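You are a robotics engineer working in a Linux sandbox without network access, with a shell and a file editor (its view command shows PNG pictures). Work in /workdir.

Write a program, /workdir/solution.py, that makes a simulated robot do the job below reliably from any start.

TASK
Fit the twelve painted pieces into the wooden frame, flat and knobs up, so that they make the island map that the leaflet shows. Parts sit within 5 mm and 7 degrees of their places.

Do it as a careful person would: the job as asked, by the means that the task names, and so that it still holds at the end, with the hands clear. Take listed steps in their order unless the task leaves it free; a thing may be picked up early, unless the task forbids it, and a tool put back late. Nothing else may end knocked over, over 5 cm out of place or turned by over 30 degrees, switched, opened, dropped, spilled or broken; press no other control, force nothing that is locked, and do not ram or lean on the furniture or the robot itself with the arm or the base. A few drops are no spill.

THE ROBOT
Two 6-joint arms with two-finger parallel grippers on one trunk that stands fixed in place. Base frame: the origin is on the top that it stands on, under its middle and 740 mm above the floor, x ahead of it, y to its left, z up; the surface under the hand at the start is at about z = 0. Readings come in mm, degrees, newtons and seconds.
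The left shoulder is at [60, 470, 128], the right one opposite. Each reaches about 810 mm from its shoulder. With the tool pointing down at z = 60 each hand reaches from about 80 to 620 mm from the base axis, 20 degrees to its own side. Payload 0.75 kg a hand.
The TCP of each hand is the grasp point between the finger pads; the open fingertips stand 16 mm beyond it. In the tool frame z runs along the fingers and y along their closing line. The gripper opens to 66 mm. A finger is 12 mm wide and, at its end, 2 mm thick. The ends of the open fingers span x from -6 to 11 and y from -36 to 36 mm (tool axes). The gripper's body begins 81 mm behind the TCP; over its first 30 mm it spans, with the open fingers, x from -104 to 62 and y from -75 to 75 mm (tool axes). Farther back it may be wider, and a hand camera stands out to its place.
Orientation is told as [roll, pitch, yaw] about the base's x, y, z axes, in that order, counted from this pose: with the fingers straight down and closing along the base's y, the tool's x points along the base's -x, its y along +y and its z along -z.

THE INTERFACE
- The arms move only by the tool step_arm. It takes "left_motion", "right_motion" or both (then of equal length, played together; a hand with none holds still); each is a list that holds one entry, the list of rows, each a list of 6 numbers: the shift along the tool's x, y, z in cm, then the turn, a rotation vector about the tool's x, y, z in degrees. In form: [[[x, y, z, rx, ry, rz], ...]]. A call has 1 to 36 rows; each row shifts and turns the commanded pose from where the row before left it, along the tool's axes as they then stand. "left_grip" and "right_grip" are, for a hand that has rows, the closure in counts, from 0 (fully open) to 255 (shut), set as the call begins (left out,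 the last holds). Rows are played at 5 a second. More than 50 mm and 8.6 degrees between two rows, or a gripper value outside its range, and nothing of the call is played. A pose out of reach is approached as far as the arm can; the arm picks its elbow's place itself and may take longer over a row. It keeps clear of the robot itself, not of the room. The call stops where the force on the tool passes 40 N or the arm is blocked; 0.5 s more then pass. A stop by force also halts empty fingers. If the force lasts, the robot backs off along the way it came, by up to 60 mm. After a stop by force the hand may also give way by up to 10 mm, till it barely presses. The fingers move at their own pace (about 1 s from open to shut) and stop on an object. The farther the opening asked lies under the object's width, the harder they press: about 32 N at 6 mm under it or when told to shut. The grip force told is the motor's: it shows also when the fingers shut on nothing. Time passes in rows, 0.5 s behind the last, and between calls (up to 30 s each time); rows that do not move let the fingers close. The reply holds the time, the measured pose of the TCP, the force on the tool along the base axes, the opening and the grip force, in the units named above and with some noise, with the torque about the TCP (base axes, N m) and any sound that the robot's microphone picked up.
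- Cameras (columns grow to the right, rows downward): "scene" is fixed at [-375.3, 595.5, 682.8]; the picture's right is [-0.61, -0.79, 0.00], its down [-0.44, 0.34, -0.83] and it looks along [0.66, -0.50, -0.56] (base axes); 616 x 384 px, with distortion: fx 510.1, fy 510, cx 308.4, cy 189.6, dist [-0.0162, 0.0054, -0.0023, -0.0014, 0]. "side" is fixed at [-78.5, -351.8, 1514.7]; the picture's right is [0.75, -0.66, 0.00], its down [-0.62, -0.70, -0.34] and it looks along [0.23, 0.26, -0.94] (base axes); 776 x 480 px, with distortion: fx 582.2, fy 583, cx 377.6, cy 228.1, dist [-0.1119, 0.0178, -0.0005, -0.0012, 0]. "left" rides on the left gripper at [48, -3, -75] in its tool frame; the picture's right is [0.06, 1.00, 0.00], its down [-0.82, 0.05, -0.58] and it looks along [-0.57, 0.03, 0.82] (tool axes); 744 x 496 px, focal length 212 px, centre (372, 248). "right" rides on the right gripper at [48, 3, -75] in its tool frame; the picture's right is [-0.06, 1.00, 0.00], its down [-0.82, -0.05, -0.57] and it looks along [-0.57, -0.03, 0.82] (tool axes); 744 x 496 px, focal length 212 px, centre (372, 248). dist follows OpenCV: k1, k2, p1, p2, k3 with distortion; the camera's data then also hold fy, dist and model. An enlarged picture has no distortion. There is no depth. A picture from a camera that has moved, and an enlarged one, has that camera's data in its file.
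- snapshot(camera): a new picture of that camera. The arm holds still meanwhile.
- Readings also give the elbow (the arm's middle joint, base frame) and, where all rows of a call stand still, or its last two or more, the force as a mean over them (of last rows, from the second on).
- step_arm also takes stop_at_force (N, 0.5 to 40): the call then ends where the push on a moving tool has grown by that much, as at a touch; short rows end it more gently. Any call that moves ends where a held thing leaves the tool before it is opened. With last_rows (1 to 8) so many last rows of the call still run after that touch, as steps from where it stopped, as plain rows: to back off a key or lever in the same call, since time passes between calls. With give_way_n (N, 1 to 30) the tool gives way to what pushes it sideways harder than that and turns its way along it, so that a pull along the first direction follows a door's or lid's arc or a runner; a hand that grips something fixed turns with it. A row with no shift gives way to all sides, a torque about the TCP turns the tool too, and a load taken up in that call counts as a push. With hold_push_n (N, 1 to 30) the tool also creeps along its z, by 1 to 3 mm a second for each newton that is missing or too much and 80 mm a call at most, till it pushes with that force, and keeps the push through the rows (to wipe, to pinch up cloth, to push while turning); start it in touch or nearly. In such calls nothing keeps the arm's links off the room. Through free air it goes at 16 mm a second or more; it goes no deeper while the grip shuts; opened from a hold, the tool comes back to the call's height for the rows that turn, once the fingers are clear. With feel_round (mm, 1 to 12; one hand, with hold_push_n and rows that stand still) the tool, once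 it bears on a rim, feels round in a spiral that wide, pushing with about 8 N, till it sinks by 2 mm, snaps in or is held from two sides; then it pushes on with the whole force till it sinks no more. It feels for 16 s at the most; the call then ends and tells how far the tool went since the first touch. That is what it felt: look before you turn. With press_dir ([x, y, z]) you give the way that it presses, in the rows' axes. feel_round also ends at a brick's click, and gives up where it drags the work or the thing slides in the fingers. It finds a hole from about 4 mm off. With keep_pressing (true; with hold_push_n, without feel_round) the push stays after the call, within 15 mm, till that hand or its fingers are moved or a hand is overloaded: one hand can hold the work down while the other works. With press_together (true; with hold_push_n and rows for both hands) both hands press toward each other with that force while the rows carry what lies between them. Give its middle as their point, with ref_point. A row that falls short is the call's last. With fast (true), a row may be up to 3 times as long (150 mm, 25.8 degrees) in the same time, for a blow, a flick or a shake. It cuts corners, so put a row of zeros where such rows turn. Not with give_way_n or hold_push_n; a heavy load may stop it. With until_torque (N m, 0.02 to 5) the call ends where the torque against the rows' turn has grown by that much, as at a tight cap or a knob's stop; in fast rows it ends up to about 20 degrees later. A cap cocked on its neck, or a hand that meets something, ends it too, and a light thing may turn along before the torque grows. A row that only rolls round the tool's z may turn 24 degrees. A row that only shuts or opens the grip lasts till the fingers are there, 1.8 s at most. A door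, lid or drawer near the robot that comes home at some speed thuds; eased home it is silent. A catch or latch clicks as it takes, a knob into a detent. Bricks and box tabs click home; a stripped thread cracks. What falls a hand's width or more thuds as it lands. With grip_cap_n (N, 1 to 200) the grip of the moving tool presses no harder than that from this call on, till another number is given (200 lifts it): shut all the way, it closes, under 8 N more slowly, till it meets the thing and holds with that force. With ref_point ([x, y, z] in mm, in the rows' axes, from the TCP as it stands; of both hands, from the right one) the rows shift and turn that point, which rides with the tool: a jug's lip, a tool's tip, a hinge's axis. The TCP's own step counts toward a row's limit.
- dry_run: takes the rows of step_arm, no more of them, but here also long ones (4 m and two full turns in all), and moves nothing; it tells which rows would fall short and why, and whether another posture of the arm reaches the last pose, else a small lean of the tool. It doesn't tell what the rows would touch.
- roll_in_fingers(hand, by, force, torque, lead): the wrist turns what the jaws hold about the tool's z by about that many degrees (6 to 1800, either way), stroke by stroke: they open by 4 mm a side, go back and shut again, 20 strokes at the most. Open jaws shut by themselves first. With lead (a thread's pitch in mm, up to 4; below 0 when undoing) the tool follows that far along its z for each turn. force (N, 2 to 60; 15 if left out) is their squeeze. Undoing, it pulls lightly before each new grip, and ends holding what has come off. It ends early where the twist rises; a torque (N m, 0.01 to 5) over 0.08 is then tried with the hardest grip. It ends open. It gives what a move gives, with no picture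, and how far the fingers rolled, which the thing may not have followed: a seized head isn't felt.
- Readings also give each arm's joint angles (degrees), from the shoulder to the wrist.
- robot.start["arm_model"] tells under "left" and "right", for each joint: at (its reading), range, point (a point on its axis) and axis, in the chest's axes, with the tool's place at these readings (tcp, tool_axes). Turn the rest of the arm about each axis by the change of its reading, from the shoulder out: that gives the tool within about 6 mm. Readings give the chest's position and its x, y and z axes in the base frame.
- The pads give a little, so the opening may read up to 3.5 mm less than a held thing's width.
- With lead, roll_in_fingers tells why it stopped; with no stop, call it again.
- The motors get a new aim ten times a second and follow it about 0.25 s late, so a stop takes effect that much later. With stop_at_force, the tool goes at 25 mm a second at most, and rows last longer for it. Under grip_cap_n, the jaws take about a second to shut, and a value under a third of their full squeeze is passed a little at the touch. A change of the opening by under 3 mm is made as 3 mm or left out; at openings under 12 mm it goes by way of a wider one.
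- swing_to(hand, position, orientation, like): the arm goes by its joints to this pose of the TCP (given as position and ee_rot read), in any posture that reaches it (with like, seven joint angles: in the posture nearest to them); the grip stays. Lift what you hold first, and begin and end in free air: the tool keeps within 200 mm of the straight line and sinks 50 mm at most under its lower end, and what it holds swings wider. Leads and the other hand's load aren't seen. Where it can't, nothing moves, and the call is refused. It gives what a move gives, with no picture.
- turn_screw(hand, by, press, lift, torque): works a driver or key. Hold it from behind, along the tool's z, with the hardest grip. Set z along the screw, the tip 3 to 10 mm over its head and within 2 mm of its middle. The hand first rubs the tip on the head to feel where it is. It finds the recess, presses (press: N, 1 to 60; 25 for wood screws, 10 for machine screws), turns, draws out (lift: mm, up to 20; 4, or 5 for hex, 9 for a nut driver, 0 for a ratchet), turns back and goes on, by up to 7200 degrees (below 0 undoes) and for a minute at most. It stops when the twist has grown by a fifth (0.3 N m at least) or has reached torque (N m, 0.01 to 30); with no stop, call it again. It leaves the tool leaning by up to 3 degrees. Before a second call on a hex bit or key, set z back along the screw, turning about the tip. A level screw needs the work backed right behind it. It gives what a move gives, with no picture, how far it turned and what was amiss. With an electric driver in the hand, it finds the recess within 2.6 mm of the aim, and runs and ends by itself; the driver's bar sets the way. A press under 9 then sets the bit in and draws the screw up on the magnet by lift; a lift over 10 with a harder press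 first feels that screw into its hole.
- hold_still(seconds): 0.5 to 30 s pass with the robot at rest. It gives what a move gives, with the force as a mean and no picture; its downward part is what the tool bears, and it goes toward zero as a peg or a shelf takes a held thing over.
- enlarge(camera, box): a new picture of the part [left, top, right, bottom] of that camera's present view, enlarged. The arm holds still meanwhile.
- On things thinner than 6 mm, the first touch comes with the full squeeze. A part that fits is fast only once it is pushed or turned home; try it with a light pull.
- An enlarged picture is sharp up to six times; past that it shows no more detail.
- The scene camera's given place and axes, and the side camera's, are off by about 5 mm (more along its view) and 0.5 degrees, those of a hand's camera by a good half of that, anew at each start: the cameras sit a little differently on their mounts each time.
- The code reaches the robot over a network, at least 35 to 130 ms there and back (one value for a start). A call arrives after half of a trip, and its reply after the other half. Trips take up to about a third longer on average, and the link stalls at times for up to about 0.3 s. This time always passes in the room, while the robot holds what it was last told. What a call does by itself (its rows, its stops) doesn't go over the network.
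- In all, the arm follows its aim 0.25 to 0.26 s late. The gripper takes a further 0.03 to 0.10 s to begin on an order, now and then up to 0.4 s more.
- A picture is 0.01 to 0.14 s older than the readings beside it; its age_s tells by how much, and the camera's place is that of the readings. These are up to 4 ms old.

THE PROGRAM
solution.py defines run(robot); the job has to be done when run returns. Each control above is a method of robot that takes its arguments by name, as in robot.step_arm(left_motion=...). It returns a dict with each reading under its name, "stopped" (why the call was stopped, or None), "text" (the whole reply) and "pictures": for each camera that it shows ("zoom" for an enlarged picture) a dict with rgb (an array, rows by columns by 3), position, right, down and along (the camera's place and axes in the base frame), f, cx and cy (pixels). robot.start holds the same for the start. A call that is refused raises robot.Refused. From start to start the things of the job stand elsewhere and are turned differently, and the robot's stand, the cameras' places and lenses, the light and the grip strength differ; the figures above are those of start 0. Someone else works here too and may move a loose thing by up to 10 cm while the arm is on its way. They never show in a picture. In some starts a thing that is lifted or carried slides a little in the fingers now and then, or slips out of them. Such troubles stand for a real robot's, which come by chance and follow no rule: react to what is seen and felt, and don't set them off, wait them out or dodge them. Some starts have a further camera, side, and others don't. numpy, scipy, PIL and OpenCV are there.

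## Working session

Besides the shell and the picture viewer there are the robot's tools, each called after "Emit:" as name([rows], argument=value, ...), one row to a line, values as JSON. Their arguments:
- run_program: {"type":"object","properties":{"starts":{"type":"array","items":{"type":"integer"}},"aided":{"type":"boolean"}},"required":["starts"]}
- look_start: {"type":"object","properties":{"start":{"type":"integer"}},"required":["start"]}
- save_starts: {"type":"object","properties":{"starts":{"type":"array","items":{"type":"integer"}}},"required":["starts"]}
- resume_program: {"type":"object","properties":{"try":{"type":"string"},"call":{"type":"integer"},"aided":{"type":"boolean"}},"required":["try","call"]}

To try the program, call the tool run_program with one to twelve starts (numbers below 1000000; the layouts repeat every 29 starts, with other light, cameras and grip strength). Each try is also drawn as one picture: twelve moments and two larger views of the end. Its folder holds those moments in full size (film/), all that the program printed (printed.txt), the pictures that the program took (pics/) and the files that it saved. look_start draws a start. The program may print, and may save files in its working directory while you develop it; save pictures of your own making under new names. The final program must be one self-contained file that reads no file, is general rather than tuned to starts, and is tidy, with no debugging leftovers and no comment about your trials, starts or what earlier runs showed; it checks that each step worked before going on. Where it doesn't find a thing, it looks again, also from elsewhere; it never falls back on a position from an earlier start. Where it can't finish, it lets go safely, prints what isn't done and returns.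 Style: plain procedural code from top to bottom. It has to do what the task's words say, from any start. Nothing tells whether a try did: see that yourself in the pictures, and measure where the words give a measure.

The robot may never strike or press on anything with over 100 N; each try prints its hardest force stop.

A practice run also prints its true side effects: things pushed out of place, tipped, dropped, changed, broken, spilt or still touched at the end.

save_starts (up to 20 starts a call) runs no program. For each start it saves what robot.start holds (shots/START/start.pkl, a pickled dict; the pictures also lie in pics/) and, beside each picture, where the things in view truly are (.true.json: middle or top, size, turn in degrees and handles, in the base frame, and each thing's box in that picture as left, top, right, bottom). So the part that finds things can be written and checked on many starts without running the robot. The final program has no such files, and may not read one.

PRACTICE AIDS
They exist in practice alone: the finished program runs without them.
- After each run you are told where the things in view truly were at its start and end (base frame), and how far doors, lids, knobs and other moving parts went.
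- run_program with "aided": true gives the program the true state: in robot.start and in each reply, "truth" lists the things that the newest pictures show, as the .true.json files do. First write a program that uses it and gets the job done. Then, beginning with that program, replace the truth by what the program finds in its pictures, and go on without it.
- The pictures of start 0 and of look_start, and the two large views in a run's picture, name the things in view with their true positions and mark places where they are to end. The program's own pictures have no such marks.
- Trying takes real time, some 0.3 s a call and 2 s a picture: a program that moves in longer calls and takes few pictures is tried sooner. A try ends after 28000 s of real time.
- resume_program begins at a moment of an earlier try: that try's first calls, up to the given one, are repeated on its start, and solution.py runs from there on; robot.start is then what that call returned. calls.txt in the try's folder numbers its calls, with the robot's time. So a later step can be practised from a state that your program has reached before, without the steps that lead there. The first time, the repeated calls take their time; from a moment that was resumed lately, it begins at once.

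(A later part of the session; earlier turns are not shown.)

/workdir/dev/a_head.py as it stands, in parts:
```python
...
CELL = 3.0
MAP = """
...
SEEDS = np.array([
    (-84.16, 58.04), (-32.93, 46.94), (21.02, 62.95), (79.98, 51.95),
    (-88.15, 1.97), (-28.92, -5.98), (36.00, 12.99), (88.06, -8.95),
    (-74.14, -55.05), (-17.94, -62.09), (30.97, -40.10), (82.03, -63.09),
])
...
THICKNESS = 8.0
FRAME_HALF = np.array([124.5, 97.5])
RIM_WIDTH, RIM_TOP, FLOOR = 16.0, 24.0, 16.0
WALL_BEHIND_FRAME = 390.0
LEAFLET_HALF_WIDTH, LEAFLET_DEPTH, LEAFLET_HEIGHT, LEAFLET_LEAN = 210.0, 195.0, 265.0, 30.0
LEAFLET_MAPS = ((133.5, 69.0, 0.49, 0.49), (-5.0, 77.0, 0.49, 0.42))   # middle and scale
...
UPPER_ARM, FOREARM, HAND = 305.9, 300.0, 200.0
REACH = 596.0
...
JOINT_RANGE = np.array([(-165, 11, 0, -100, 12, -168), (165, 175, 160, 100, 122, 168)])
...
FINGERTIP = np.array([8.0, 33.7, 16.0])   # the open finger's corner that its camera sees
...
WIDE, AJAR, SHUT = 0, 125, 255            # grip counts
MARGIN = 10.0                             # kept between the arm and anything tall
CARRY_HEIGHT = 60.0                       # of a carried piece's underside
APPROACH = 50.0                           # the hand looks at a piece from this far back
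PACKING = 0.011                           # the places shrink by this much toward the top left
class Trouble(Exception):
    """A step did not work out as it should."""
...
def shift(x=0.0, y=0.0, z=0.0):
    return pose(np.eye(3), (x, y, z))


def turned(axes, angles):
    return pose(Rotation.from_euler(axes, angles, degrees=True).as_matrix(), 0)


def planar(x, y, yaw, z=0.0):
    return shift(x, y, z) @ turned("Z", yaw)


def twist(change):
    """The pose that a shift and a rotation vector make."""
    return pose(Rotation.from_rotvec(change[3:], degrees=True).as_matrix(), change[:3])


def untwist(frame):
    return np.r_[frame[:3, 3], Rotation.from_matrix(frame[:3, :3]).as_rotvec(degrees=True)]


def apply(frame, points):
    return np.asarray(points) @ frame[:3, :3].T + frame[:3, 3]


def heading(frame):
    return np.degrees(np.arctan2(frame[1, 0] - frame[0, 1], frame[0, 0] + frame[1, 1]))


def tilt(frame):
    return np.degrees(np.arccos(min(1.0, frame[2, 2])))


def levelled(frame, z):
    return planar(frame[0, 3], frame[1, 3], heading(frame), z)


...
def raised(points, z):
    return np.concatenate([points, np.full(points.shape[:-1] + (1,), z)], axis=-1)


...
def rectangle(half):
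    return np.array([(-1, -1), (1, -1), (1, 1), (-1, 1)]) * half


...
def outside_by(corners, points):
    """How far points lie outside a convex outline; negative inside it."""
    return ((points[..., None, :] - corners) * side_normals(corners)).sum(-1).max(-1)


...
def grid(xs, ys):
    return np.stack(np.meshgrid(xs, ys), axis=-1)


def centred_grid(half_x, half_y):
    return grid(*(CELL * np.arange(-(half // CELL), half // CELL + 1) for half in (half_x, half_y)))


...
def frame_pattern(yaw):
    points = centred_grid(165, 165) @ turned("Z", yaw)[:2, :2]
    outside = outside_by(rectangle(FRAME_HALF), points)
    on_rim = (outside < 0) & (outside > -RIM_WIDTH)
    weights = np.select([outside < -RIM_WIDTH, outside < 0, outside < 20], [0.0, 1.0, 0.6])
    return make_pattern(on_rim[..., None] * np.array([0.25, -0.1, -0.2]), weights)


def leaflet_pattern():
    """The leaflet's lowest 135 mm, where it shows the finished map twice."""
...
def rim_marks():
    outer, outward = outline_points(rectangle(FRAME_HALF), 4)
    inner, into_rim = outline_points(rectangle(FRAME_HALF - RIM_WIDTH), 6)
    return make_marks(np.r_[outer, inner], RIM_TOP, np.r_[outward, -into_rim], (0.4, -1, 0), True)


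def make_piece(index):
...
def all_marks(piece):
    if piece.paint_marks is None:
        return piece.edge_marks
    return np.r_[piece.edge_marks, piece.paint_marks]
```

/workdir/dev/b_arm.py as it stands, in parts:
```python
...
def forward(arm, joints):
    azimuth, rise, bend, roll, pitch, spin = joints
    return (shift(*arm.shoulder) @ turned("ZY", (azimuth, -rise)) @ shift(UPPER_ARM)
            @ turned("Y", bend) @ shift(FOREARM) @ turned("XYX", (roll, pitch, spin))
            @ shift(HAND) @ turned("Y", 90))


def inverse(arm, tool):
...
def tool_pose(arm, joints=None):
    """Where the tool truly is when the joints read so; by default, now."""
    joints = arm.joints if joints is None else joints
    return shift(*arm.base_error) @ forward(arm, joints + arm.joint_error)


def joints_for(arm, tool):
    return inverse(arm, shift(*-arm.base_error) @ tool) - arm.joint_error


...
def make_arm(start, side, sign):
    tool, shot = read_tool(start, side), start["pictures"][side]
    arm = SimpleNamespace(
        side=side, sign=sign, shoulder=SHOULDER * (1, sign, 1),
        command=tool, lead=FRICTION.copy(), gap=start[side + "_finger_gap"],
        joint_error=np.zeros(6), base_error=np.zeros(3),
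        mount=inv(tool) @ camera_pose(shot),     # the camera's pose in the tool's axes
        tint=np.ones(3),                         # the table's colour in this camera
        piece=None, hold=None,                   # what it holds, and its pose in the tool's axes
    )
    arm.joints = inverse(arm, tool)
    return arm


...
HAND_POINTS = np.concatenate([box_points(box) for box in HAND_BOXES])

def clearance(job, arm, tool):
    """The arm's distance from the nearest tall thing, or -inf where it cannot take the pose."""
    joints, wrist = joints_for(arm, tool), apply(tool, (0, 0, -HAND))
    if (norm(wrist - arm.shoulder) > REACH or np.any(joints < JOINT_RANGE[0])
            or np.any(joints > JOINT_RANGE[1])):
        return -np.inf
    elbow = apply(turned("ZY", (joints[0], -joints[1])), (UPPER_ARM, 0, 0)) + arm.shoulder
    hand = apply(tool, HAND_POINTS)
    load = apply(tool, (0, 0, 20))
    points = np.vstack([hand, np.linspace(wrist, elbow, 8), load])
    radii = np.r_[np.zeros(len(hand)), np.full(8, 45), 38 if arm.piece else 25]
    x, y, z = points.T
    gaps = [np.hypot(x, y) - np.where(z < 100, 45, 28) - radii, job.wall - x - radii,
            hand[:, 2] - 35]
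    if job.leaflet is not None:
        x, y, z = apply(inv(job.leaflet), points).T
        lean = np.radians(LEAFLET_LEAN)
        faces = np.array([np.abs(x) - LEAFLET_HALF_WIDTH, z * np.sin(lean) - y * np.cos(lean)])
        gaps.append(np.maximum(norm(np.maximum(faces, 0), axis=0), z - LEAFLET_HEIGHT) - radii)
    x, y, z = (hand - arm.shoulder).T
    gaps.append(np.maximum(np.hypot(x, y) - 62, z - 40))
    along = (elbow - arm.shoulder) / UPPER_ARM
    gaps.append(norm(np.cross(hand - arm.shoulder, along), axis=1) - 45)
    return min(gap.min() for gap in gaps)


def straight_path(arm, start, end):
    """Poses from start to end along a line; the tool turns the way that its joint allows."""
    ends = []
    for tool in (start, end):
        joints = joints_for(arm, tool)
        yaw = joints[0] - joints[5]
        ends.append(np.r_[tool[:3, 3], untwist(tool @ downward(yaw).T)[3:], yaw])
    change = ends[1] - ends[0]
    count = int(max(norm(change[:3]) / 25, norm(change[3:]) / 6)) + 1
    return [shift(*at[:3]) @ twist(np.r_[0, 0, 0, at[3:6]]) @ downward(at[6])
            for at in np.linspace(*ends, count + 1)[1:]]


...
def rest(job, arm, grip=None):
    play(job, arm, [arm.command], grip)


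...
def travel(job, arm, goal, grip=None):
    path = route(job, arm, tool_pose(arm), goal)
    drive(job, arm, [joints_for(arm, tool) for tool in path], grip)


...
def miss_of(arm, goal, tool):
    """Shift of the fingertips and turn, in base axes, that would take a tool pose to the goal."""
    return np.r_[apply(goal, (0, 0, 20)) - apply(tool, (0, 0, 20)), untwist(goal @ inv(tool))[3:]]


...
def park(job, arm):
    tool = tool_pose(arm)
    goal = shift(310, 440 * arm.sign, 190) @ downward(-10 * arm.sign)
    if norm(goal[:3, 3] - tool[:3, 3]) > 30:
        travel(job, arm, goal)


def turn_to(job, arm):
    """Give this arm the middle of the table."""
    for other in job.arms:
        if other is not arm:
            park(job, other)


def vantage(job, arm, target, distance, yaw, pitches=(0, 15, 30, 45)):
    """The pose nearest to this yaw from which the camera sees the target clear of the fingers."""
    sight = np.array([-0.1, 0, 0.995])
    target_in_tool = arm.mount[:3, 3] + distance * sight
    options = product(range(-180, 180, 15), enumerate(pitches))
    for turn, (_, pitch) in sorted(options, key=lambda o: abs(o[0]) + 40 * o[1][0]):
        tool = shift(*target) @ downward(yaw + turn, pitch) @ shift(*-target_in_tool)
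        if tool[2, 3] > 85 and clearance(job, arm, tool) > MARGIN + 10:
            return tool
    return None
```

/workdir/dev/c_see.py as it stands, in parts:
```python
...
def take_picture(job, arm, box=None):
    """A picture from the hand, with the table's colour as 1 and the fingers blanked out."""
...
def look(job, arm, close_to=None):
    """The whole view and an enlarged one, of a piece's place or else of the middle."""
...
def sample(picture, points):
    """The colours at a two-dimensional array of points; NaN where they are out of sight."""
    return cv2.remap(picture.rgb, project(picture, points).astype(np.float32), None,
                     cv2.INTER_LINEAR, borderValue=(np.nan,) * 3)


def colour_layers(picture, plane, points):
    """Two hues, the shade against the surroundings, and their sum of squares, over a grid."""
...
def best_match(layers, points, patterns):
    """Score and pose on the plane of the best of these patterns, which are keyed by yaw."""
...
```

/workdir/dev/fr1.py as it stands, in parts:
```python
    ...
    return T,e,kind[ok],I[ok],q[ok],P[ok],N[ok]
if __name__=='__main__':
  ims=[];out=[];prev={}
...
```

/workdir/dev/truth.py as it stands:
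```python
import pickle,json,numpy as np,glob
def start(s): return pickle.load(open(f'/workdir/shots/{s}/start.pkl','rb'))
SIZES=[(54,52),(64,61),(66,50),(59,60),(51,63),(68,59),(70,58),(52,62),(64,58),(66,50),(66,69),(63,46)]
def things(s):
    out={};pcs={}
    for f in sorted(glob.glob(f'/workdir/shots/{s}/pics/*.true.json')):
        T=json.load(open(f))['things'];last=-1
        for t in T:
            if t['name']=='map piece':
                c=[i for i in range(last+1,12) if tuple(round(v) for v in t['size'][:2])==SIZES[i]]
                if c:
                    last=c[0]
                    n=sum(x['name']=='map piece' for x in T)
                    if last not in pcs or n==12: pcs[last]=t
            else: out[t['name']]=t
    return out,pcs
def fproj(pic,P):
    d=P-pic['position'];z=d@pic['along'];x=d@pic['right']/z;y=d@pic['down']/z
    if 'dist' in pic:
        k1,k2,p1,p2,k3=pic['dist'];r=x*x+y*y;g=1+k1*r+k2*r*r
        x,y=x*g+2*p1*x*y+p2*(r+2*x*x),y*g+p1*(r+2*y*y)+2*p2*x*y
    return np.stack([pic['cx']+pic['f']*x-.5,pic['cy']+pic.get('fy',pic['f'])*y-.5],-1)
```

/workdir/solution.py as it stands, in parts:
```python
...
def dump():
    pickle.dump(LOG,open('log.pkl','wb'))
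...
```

```bash
cd /workdir && python3 - <<'E'
s=open('dev/b_arm.py').read()
a=s.index('def clearance(job');b=s.index('def straight_path')
s=s[:a]+'''def leaflet_distance(job, points):
    x, y, z = apply(inv(job.leaflet), points).T
    lean = np.radians(LEAFLET_LEAN)
    faces = np.array([np.abs(x) - LEAFLET_HALF_WIDTH, z * np.sin(lean) - y * np.cos(lean)])
    return np.maximum(norm(np.maximum(faces, 0), axis=0), z - LEAFLET_HEIGHT)


def clearance(job, arm, tool):
    """How far the arm keeps from tall things, itself and its limits; MARGIN is enough."""
    joints, wrist = joints_for(arm, tool), apply(tool, (0, 0, -HAND))
    to_limits = min(REACH - norm(wrist - arm.shoulder),
                    np.min([joints - JOINT_RANGE[0], JOINT_RANGE[1] - joints]))
    upper_arm = apply(turned("ZY", (joints[0], -joints[1])), (1, 0, 0))
    hand = apply(tool, HAND_POINTS)
    forearm = np.linspace(wrist, arm.shoulder + UPPER_ARM * upper_arm, 8)
    points = np.vstack([hand, forearm, apply(tool, (0, 0, 20))])
    radii = np.r_[np.zeros(len(hand)), np.full(len(forearm), 45), 38]
    x, y, z = points.T
    near = hand - arm.shoulder
    gaps = [np.hypot(x, y) - np.where(z < 70, 45, 28) - radii,        # the pole
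            job.wall - x - radii,
            hand[:, 2] - 35,                                          # knobs on the table
            np.maximum(norm(near[:, :2], axis=1) - 62, near[:, 2] - 40),
            norm(np.cross(near, upper_arm), axis=1) - 45]
    if job.leaflet is not None:
        gaps.append(leaflet_distance(job, points) - radii)
    return min(MARGIN + to_limits, *(gap.min() for gap in gaps))


'''+s[b:]
s=s.replace('shift(310, 440 * arm.sign, 190)','shift(310, 440 * arm.sign, 215)').replace('clearance(job, arm, tool) > MARGIN + 10','clearance(job, arm, tool) > MARGIN + 8')
s=s.replace('''piece=None, hold=None,  ''','''sightings=[], fingertips=None,           # what its calibration rests on
        piece=None, hold=None,  ''').replace('''    arm.joints = inverse(arm, tool)
    return arm''','''    arm.joints, arm.given_mount = inverse(arm, tool), arm.mount
    return arm''')
open('dev/b_arm.py','w').write(s)
s=open('dev/a_head.py').read()
s=s.replace('APPROACH = 50.0 ','APPROACH = 60.0 ').replace('LEAFLET_HALF_WIDTH, LEAFLET_DEPTH, LEAFLET_HEIGHT, LEAFLET_LEAN = 210.0, 195.0, 265.0, 30.0','LEAFLET_HALF_WIDTH, LEAFLET_HEIGHT, LEAFLET_LEAN = 210.0, 265.0, 30.0')
open('dev/a_head.py','w').write(s)
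E
cat > dev/d_find.py <<'E'
# ---------------------------------------------------------------- the frame and the calibration

def measure_tint(job, arm):
    """The table's colour in this camera, from the table below the parked hand."""
    picture = take_picture(job, arm)
    table = raised(grid(np.arange(190, 380, 4), np.arange(200, 520, 4) * arm.sign), 0)
    arm.tint = arm.tint * np.nanmedian(sample(picture, table), axis=(0, 1))


def match_frame(picture):
    points = grid(np.arange(-60, 680, CELL), np.arange(-450, 450, CELL))
    layers = colour_layers(picture, shift(z=RIM_TOP), points)
    return best_match(layers, points, {yaw: frame_pattern(yaw) for yaw in range(-120, -59, 3)})


def sight_frame(pictures, guess):
    """The frame's pose from its rim alone and a rough guess, or None."""
    seen = fit(pictures, rim_marks(), guess, np.array([30, 30, 20, 5, 5, 5]), (14, 9, 5, 2.5, 1.2))
    return seen if seen.share > 0.7 and seen.count > 150 else None


def find_frame(job, arm):
    """Search the table for the frame; its rough place goes to job.frame."""
    for x, y, distance in ((290, 50, 400), (290, -20, 420), (200, 30, 380), (380, 60, 380)):
        view = vantage(job, arm, (x, y * arm.sign, RIM_TOP), distance, -90 * arm.sign, (15, 30))
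        if view is None:
            continue
        travel(job, arm, view, WIDE)
        pictures = look(job, arm)
        seen = sight_frame(pictures, match_frame(pictures[0])[1])
        if seen:
            job.frame = levelled(seen.pose, 0)
            return pictures, seen
    raise Trouble(f"the {arm.side} hand does not see the frame")


def find_fingertips(arm, pictures):
    """The directions in which the camera sees the corners of the open fingers."""
    picture, rays = pictures[0], []
    bright = np.max([cv2.blur(each.raw / arm.tint, (3, 3)).mean(axis=-1) for each in pictures], 0)
    for side in (-1, 1):
        corner = apply(inv(arm.given_mount), FINGERTIP * (1, side, 1))
        half = int(0.11 * picture.focal)
        first = (corner[:2] / corner[2] * picture.focal + picture.centre - half).astype(int)
        window = bright[first[1]:first[1] + 2 * half, first[0]:first[0] + 2 * half]
        rows, columns = np.nonzero(window < np.percentile(window, (3, 70)).mean())
        tip = np.argmax(-0.83 * rows - 0.55 * side * columns)
        rays.append((first + (columns[tip], rows[tip]) - picture.centre) / picture.focal)
    arm.fingertips = np.array(rays)


def add_sighting(job, arm, picture, seen):
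    """Refit both arms' joint offsets and camera mounts to all sightings of the frame."""
    covariance = seen.covariance + np.diag([0.3, 0.3, 0.3, 0.1, 0.1, 0.1]) ** 2
    arm.sightings.append((arm.joints, inv(seen.pose) @ picture.camera,
                          inv(np.linalg.cholesky(covariance))))
    spread = np.repeat([2.5, 2.5, 2.0, 3.5, 0.4], 3)

    def residuals(unknowns):
        job.frame, found = planar(*unknowns[-3:]), []
        for each, errors in zip(job.arms, unknowns[:-3].reshape(2, -1)):
            each.joint_error, each.base_error = errors[:6], errors[6:9]
            each.mount = each.given_mount @ twist(errors[9:])
            found.append(errors / spread)
            for joints, camera, weight in each.sightings:
                frame = tool_pose(each, joints) @ each.mount @ inv(camera)
                found.append(weight @ untwist(inv(frame) @ job.frame))
            if each.fingertips is not None:
                tips = apply(inv(each.mount), FINGERTIP * [(1, -1, 1), (1, 1, 1)])
                found.append((tips[:, :2] / tips[:, 2:] - each.fingertips).ravel() / 0.004)
        return np.concatenate(found)

    first = np.r_[job.errors, job.frame[:2, 3], heading(job.frame)]
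    best = least_squares(residuals, first, loss="soft_l1", f_scale=2, max_nfev=20).x
    job.errors = best[:-3]
    residuals(best)


def calibrate(job, arm):
    """Look at the frame in several postures, to learn where the hand and its camera truly are."""
    turn_to(job, arm)
    pictures, seen = find_frame(job, arm)
    add_sighting(job, arm, pictures[0], seen)
    job.wall, job.leaflet = job.frame[0, 3] + WALL_BEHIND_FRAME, job.frame @ shift(y=115)
    close_ups = [pictures[1]]
    for x, y, distance, yaw in ((60, 0, 250, 0), (85, -55, 170, 120), (85, 55, 160, 200),
                                (20, -60, 190, -110), (10, 60, 170, -40), (70, -50, 150, 40)):
        target = apply(job.frame, (-x * arm.sign, y, RIM_TOP))
        view = vantage(job, arm, target, distance, -yaw * arm.sign)
        if view is None:
            continue
        travel(job, arm, view)
        pictures = look(job, arm)
        close_ups.append(pictures[1])
        find_fingertips(arm, close_ups)
        seen = sight_frame(pictures, job.frame)
        if seen:
            add_sighting(job, arm, pictures[0], seen)
    if len(arm.sightings) < 4:
        raise Trouble(f"the {arm.side} hand saw too little of the frame")


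def find_leaflet(job, arm):
    """Find the leaflet by its pictures of the map, so as to keep clear of it."""
    turn_to(job, arm)
    pattern, points = {0: leaflet_pattern()}, centred_grid(380, 66) + (0, 69)
    for aside, distance in ((30, 330), (110, 380), (-40, 380)):
        target = apply(job.frame, (-aside * arm.sign, 190, 60))
        view = vantage(job, arm, target, distance, heading(job.frame) + 90, (30, 45))
        if view is None:
            continue
        travel(job, arm, view)
        rest(job, arm)
        picture, found = take_picture(job, arm), []
        for behind, yaw in product(range(100, 260, 6), range(-12, 13, 2)):
            foot = job.frame @ planar(0, behind, yaw)
            layers = colour_layers(picture, foot @ turned("X", 90 - LEAFLET_LEAN), points)
            score, place = best_match(layers, points, pattern)
            found.append((score, foot @ shift(place[0, 3])))
        score, foot = max(found, key=lambda each: each[0])
        if score > 0.3:
            job.leaflet = foot
            return
    raise Trouble("the leaflet is not in sight")


# ---------------------------------------------------------------- finding pieces

def ground_at(job, point):
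    """The height at which a piece would lie here."""
    outside = outside_by(rectangle(FRAME_HALF), apply(inv(job.frame), point)[:2])
    return FLOOR if outside < 0 else 0.0


def fit_piece(pictures, piece, guess, spread, reach):
    """A piece's pose from a guess that is within `reach`, or None if the marks do not agree."""
    rough = fit(pictures, piece.edge_marks, guess, spread, (reach, 0.7 * reach, 0.45 * reach))
    seen = fit(pictures, all_marks(piece), rough.pose, spread, (1.6, 1.0, 0.7))
    return seen if seen.share > 0.6 and seen.count > 40 else None


def fit_loose(job, pictures, piece, guess):
    """The pose of a piece that lies about, flat if the pictures allow it."""
    flat = fit_piece(pictures, piece, guess, np.array([8, 8, 6, 0.5, 0.5, 10]), 6)
    if flat and flat.share > 0.85:
        return flat
    leaning = fit_piece(pictures, piece, guess, np.array([8, 8, 12, 15, 15, 10]), 6)
    return leaning if leaning and (not flat or leaning.share > flat.share + 0.05) else flat


def candidates(job, picture, wanted):
    """(score, piece, pose) for the wanted pieces on each patch of paint, the best first."""
    points = grid(np.arange(-170, job.wall + 60, CELL), np.arange(-780, 780, CELL))
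    layers = colour_layers(picture, shift(z=THICKNESS), points)
    eye = picture.camera[:3, 3]
    painted = (layers[..., 0] < -0.12) & (layers[..., 3] > 0.1)
    painted &= norm(points - eye[:2], axis=-1) < 1.6 * eye[2]
    patches = cv2.morphologyEx(painted.astype(np.uint8), cv2.MORPH_CLOSE, np.ones((5, 5)))
    found = []
    for left, top, width, height, area in cv2.connectedComponentsWithStats(patches)[2][1:]:
        middle = raised(points[top + height // 2, left + width // 2], THICKNESS)
        if area < 50 or leaflet_distance(job, np.linspace(eye, middle, 30)).min() <= 0:
            continue
        window = np.s_[max(top - 17, 0):top + height + 17, max(left - 17, 0):left + width + 17]
        if min(layers[window].shape[:2]) < 34:
            continue
        for piece in wanted:
            score, place = best_match(layers[window], points[window], piece.patterns)
            top_middle = raised(place[:2, 3], THICKNESS)
            z = ground_at(job, top_middle)
            x, y, _ = top_middle + (eye - top_middle) * z / (eye[2] - THICKNESS)
            if score > 0.35:
                found.append((score, piece, planar(x, y, heading(place), z)))
    return sorted(found, key=lambda each: -each[0])


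def spot_pieces(job, arm, wanted):
    """Note where the wanted pieces lie that the hand's camera sees from here."""
    rest(job, arm)
    wanted, taken = list(wanted), []
    for _, piece, guess in candidates(job, take_picture(job, arm), wanted):
        if piece.pose is not None or sum(norm(guess[:2, 3] - at) < 30 for at in taken) > 1:
            continue
        seen = fit_loose(job, look(job, arm, guess)[1:], piece, guess)
        taken += [guess[:2, 3]] * (2 if seen else 1)
        if seen:
            piece.pose = seen.pose


def missing(job):
    return [piece for piece in job.pieces if piece.pose is None and piece.seat is None]


def survey(job, near=None):
    """Look for the missing pieces: around a place first, then all over the table, and then
    all over it again from other sides."""
    views = [] if near is None else [(near[0], near[1], 280, 0), (near[0], near[1], 240, 90)]
    for sign in (1, -1) if job.arms[0].joints[0] < -30 else (-1, 1):
        views += [(x, y * sign, 320, 0) for x, y in
                  ((150, 60), (40, 260), (175, 320), (315, 340), (455, 360), (590, 390))]
    for sign in (-1, 1):
        views += [(x, y * sign, 300, 90) for x, y in
                  ((480, 560), (240, 560), (480, 420), (230, 380), (480, 280), (150, 220), (260, 70))]
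    for x, y, distance, yaw in views:
        if not missing(job):
            return
        arm = job.arms[0] if y > 0 else job.arms[1]
        view = vantage(job, arm, (x, y, 0), distance, -yaw * arm.sign)
        if view is not None:
            turn_to(job, arm)
            travel(job, arm, view, WIDE)
            spot_pieces(job, arm, missing(job))


E
cat > dev/e_job.py <<'E'
def begin(robot):
    return SimpleNamespace(
        robot=robot, arms=[make_arm(robot.start, "left", 1), make_arm(robot.start, "right", -1)],
        pieces=[make_piece(index) for index in range(len(SEEDS))],
        frame=None, leaflet=None, wall=np.inf, errors=np.zeros(30))


def run(robot):
    job = begin(robot)
    for arm in job.arms:
        park(job, arm)
        measure_tint(job, arm)
    for arm in job.arms:
        calibrate(job, arm)
    find_leaflet(job, job.arms[1])
    survey(job)
    report(job)
E
cat > dev/tail.py <<'E'


# ================= development only
import pickle as _pickle, time as _time, traceback as _tb, functools as _ft
np.set_printoptions(linewidth=200, suppress=True, precision=2)
_CALLS = []; _N = [0]; _T0 = _time.time(); _JOB = [None]; _VERB = []
def log(*a): _VERB.append(f'[{_N[0]} {_time.time()-_T0:.0f}s] ' + ' '.join(str(np.round(x, 2)) if isinstance(x, (float, np.ndarray)) else str(x) for x in a))
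class _Rec:
    def __init__(s, robot): s._r = robot; s.start = robot.start; s.Refused = robot.Refused; _CALLS.append(('start', {}, _strip(robot.start)))
    def __getattr__(s, name):
        def call(**kw):
            _N[0] += 1
            try: r = getattr(s._r, name)(**kw)
            except s.Refused as e: _CALLS.append((name, kw, str(e))); raise
            _CALLS.append((name, kw, _strip(r)))
            if 'reach' in r.get('text', '') or 'short' in r.get('text', '') or 'clear' in r.get('text', '') or 'sound' in r.get('text', '').lower(): log('TEXT', [l for l in r['text'].split('\n') if not l.startswith(('left_', 'right_', 'time', 'chest'))])
            return r
        return call
def _strip(r):
    r = dict(r); r['pictures'] = {k: {a: b for a, b in p.items() if a != 'rgb'} for k, p in r.get('pictures', {}).items()}; return r
def _wrap(name, after=None, before=None):
    f = globals()[name]
    def g(*a, **k):
        n = _N[0]
        if before: before(*a, **k)
        try: r = f(*a, **k)
        except Trouble as e: log(name, 'TROUBLE', e); raise
        if after: after(r, _N[0] - n, *a, **k)
        return r
    globals()[name] = g
def pp(T): return None if T is None else np.r_[T[:3, 3], heading(T), tilt(T)].round(2)
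def ps(s): return None if s is None else (pp(s.pose), int(s.count), round(float(s.share), 2))
_wrap('begin', lambda r, n, *a: _JOB.__setitem__(0, r))
_wrap('match_frame', lambda r, n, *a: log('match_frame', r[0], pp(r[1])))
_wrap('sight_frame', lambda r, n, *a: log('sight_frame', ps(r), r and np.sqrt(np.diag(r.covariance))))
_wrap('calibrate', lambda r, n, job, arm: log('calibrated', arm.side, job.errors.reshape(2, -1), pp(job.frame), arm.tint, '\n', np.array([untwist(inv(tool_pose(arm, j) @ arm.mount @ inv(c)) @ job.frame) for j, c, w in arm.sightings])))
_wrap('find_leaflet', lambda r, n, job, arm: log('leaflet', pp(job.leaflet @ shift(y=96.5))))
_wrap('candidates', lambda r, n, *a: log('cands', [(round(s, 2), p.index, pp(g)[[0, 1, 3]].round().tolist()) for s, p, g in r[:8]]))
_wrap('fit_loose', lambda r, n, job, pics, piece, g: log('fit_loose', piece.index, ps(r)))
_wrap('settle', lambda r, n, job, arm, goal, slack, *a, **k: log('settle', r, n, slack, miss_of(arm, goal, tool_pose(arm))))
def report(job):
    for p in job.pieces:
        if p.pose is not None: log(p.index, apply(p.pose, [*(p.outline.max(0) + p.outline.min(0)) / 2, 0]), heading(p.pose))
#EXTRA
_run = run
def run(robot):
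    try: _run(_Rec(robot))
    except Exception: log(_tb.format_exc()); print(_tb.format_exc()[-600:])
    finally:
        log('end', 'sim time', [c[2].get('time') for c in _CALLS if isinstance(c[2], dict) and 'time' in c[2]][-1])
        if not getattr(robot, 'replay', False):
            _pickle.dump(_CALLS, open('calls.pkl', 'wb')); open('verbose.txt', 'w').write('\n'.join(_VERB) + '\n')
E
cat > dev/build.py <<'E'
import sys,os
os.chdir('/workdir')
s=''.join(open(f'dev/{n}.py').read() for n in('a_head','b_arm','c_see','d_find','e_job')).replace('@MAP@',open('dev/paint2.txt').read())
open('dev/clean.py','w').write(s)
if 'final' not in sys.argv:
    t=open('dev/tail.py').read().replace('#EXTRA',''.join(open(f'dev/{a}').read() for a in ['extra.py']+sys.argv[1:] if os.path.exists(f'dev/{a}')))
    s+=t
open('solution.py','w').write(s)
E
cat > dev/replay.py <<'E'
import sys,pickle,glob,cv2,numpy as np,importlib.util,os
class Refused(Exception): pass
class End(BaseException): pass
class Replay:
    replay=True;Refused=Refused
    def __init__(s,d,stop=None):
        s.d=d;s.calls=pickle.load(open(d+'/calls.pkl','rb'));s.n=0;s.stop=stop or len(s.calls)-1;s.start=s.load(0)
    def load(s,n):
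        r=dict(s.calls[n][2]);r['pictures']={k:dict(p,rgb=cv2.imread(f'{s.d}/pics/{n:03d}_{k}.png')[...,::-1].copy()) for k,p in r['pictures'].items()};return r
    def __getattr__(s,name):
        def call(**kw):
            s.n+=1
            if s.n>s.stop or s.calls[s.n][0]!=name: raise End(f'{s.n} {name}')
            if isinstance(s.calls[s.n][2],str): raise Refused(s.calls[s.n][2])
            return s.load(s.n)
        return call
def load(path='/workdir/solution.py'):
    sp=importlib.util.spec_from_file_location('sol',path);m=importlib.util.module_from_spec(sp);sp.loader.exec_module(m);return m
def replay(d,stop=None,m=None):
    m=m or load()
    try: m.run(Replay(d,stop))
    except End as e: print('replay ended',e)
    return m
if __name__=='__main__':
    m=replay(sys.argv[1],int(sys.argv[2]) if len(sys.argv)>2 else None);print('\n'.join(m._VERB))
E
python3 dev/build.py && python3 -c "
import sys,time;sys.path.insert(0,'dev')
from replay import *
from truth import *
m=load();d=start(0)
class R: start=d
t=time.time();job=m.begin(R);print(time.time()-t)
for a in job.arms: print(a.joints,d[a.side+'_joint angles'],np.abs(m.forward(a,a.joints)-a.command).max())
t=time.time();print(m.clearance(job,a,a.command),time.time()-t,len(m.HAND_POINTS))
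print([len(p.edge_marks) for p in job.pieces],[p.knob.round(1) for p in job.pieces])
"
```

```text
0.41594696044921875
[-49.02  80.54  63.34  -0.06 108.05 -48.84] [49.0, -1.7, 0.0, 74.6, 0.1, 108.0, 48.8] 1.1368683772161603e-13
[ 55.82  40.06  23.    -0.01 108.14  55.71] [55.8, 38.7, 0.0, 34.4, 0.1, 108.0, 55.6] 4.973799150320701e-14
12.259299610062726 0.0005774497985839844 241
[179, 176, 150, 189, 182, 173, 134, 160, 195, 185, 188, 179] [array([-82.7,  56.4]), array([-32.1,  48.4]), array([20.8, 60. ]), array([80.4, 52.3]), array([-84.4,   1.4]), array([-27.5,  -6.6]), array([33.7, 12.8]), array([85.1, -7.9]), array([-76.6, -53.9]), array([-17.5, -59.3]), array([ 30.8, -43. ]), array([ 80.1, -59.9])]
```

Emit:
run_program(starts=[0])

```text
start 0: the program ran to its end; ended at 106 s after 72 calls; force stops 0; side effects: none; picture: runs/010_start0/film.png
truly, at the start (base frame, mm): map piece middle [378.0, -249.0, 14.0], turned 56.0 degrees; map piece middle [213.0, 127.0, 14.0], turned -134.0 degrees; map piece middle [212.0, -441.0, 14.0], turned -15.0 degrees; map piece middle [389.0, 131.0, 14.0], turned 35.0 degrees; map piece middle [374.0, -400.0, 14.0], turned -146.0 degrees; map piece middle [200.0, 339.0, 14.0], turned 96.0 degrees; map piece middle [505.0, 339.0, 14.0], turned 92.0 degrees; map piece middle [391.0, -522.0, 14.0], turned -152.0 degrees; map piece middle [126.0, -212.0, 14.0], turned 90.0 degrees; map piece middle [153.0, 248.0, 14.0], turned -76.0 degrees; map piece middle [398.0, 288.0, 14.0], turned -24.0 degrees; map piece middle [170.0, -320.0, 14.0], turned -142.0 degrees; puzzle frame middle [307.0, -60.0, 12.0], turned -90.0 degrees; map puzzle leaflet middle [564.0, -55.0, 133.0], turned -94.0 degrees
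truly, at the end (base frame, mm): map piece middle [378.0, -249.0, 14.0], turned 56.0 degrees; map piece middle [213.0, 127.0, 14.0], turned -134.0 degrees; map piece middle [212.0, -441.0, 14.0], turned -15.0 degrees; map piece middle [389.0, 131.0, 14.0], turned 35.0 degrees; map piece middle [374.0, -400.0, 14.0], turned -146.0 degrees; map piece middle [200.0, 339.0, 14.0], turned 96.0 degrees; map piece middle [505.0, 339.0, 14.0], turned 92.0 degrees; map piece middle [391.0, -522.0, 14.0], turned -152.0 degrees; map piece middle [126.0, -212.0, 14.0], turned 90.0 degrees; map piece middle [153.0, 248.0, 14.0], turned -76.0 degrees; map piece middle [398.0, 288.0, 14.0], turned -24.0 degrees; map piece middle [170.0, -320.0, 14.0], turned -142.0 degrees; map puzzle leaflet middle [564.0, -55.0, 133.0], turned -94.0 degrees; puzzle frame middle [307.0, -60.0, 12.0], turned -90.0 degrees; model tree middle [287.0, 738.0, 22.0], turned -90.0 degrees; model tree middle [347.0, 738.0, 22.0], turned -90.0 degrees
Traceback (most recent call last):
  File "solution.py", line 1011, in run
    try: _run(_Rec(robot))
         ~~~~^^^^^^^^^^^^^
  File "solution.py", line 962, in run
    find_leaflet(job, job.arms[1])
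    ~~~~~~~~~~~~^^^^^^^^^^^^^^^^^^
  File "solution.py", line 990, in g
    try: r = f(*a, **k)
             ~^^^^^^^^^
  File "solution.py", line 857, in find_leaflet
    raise Trouble("the leaflet is not in sight")
<run_path>.Trouble: the leaflet is not in sight
```

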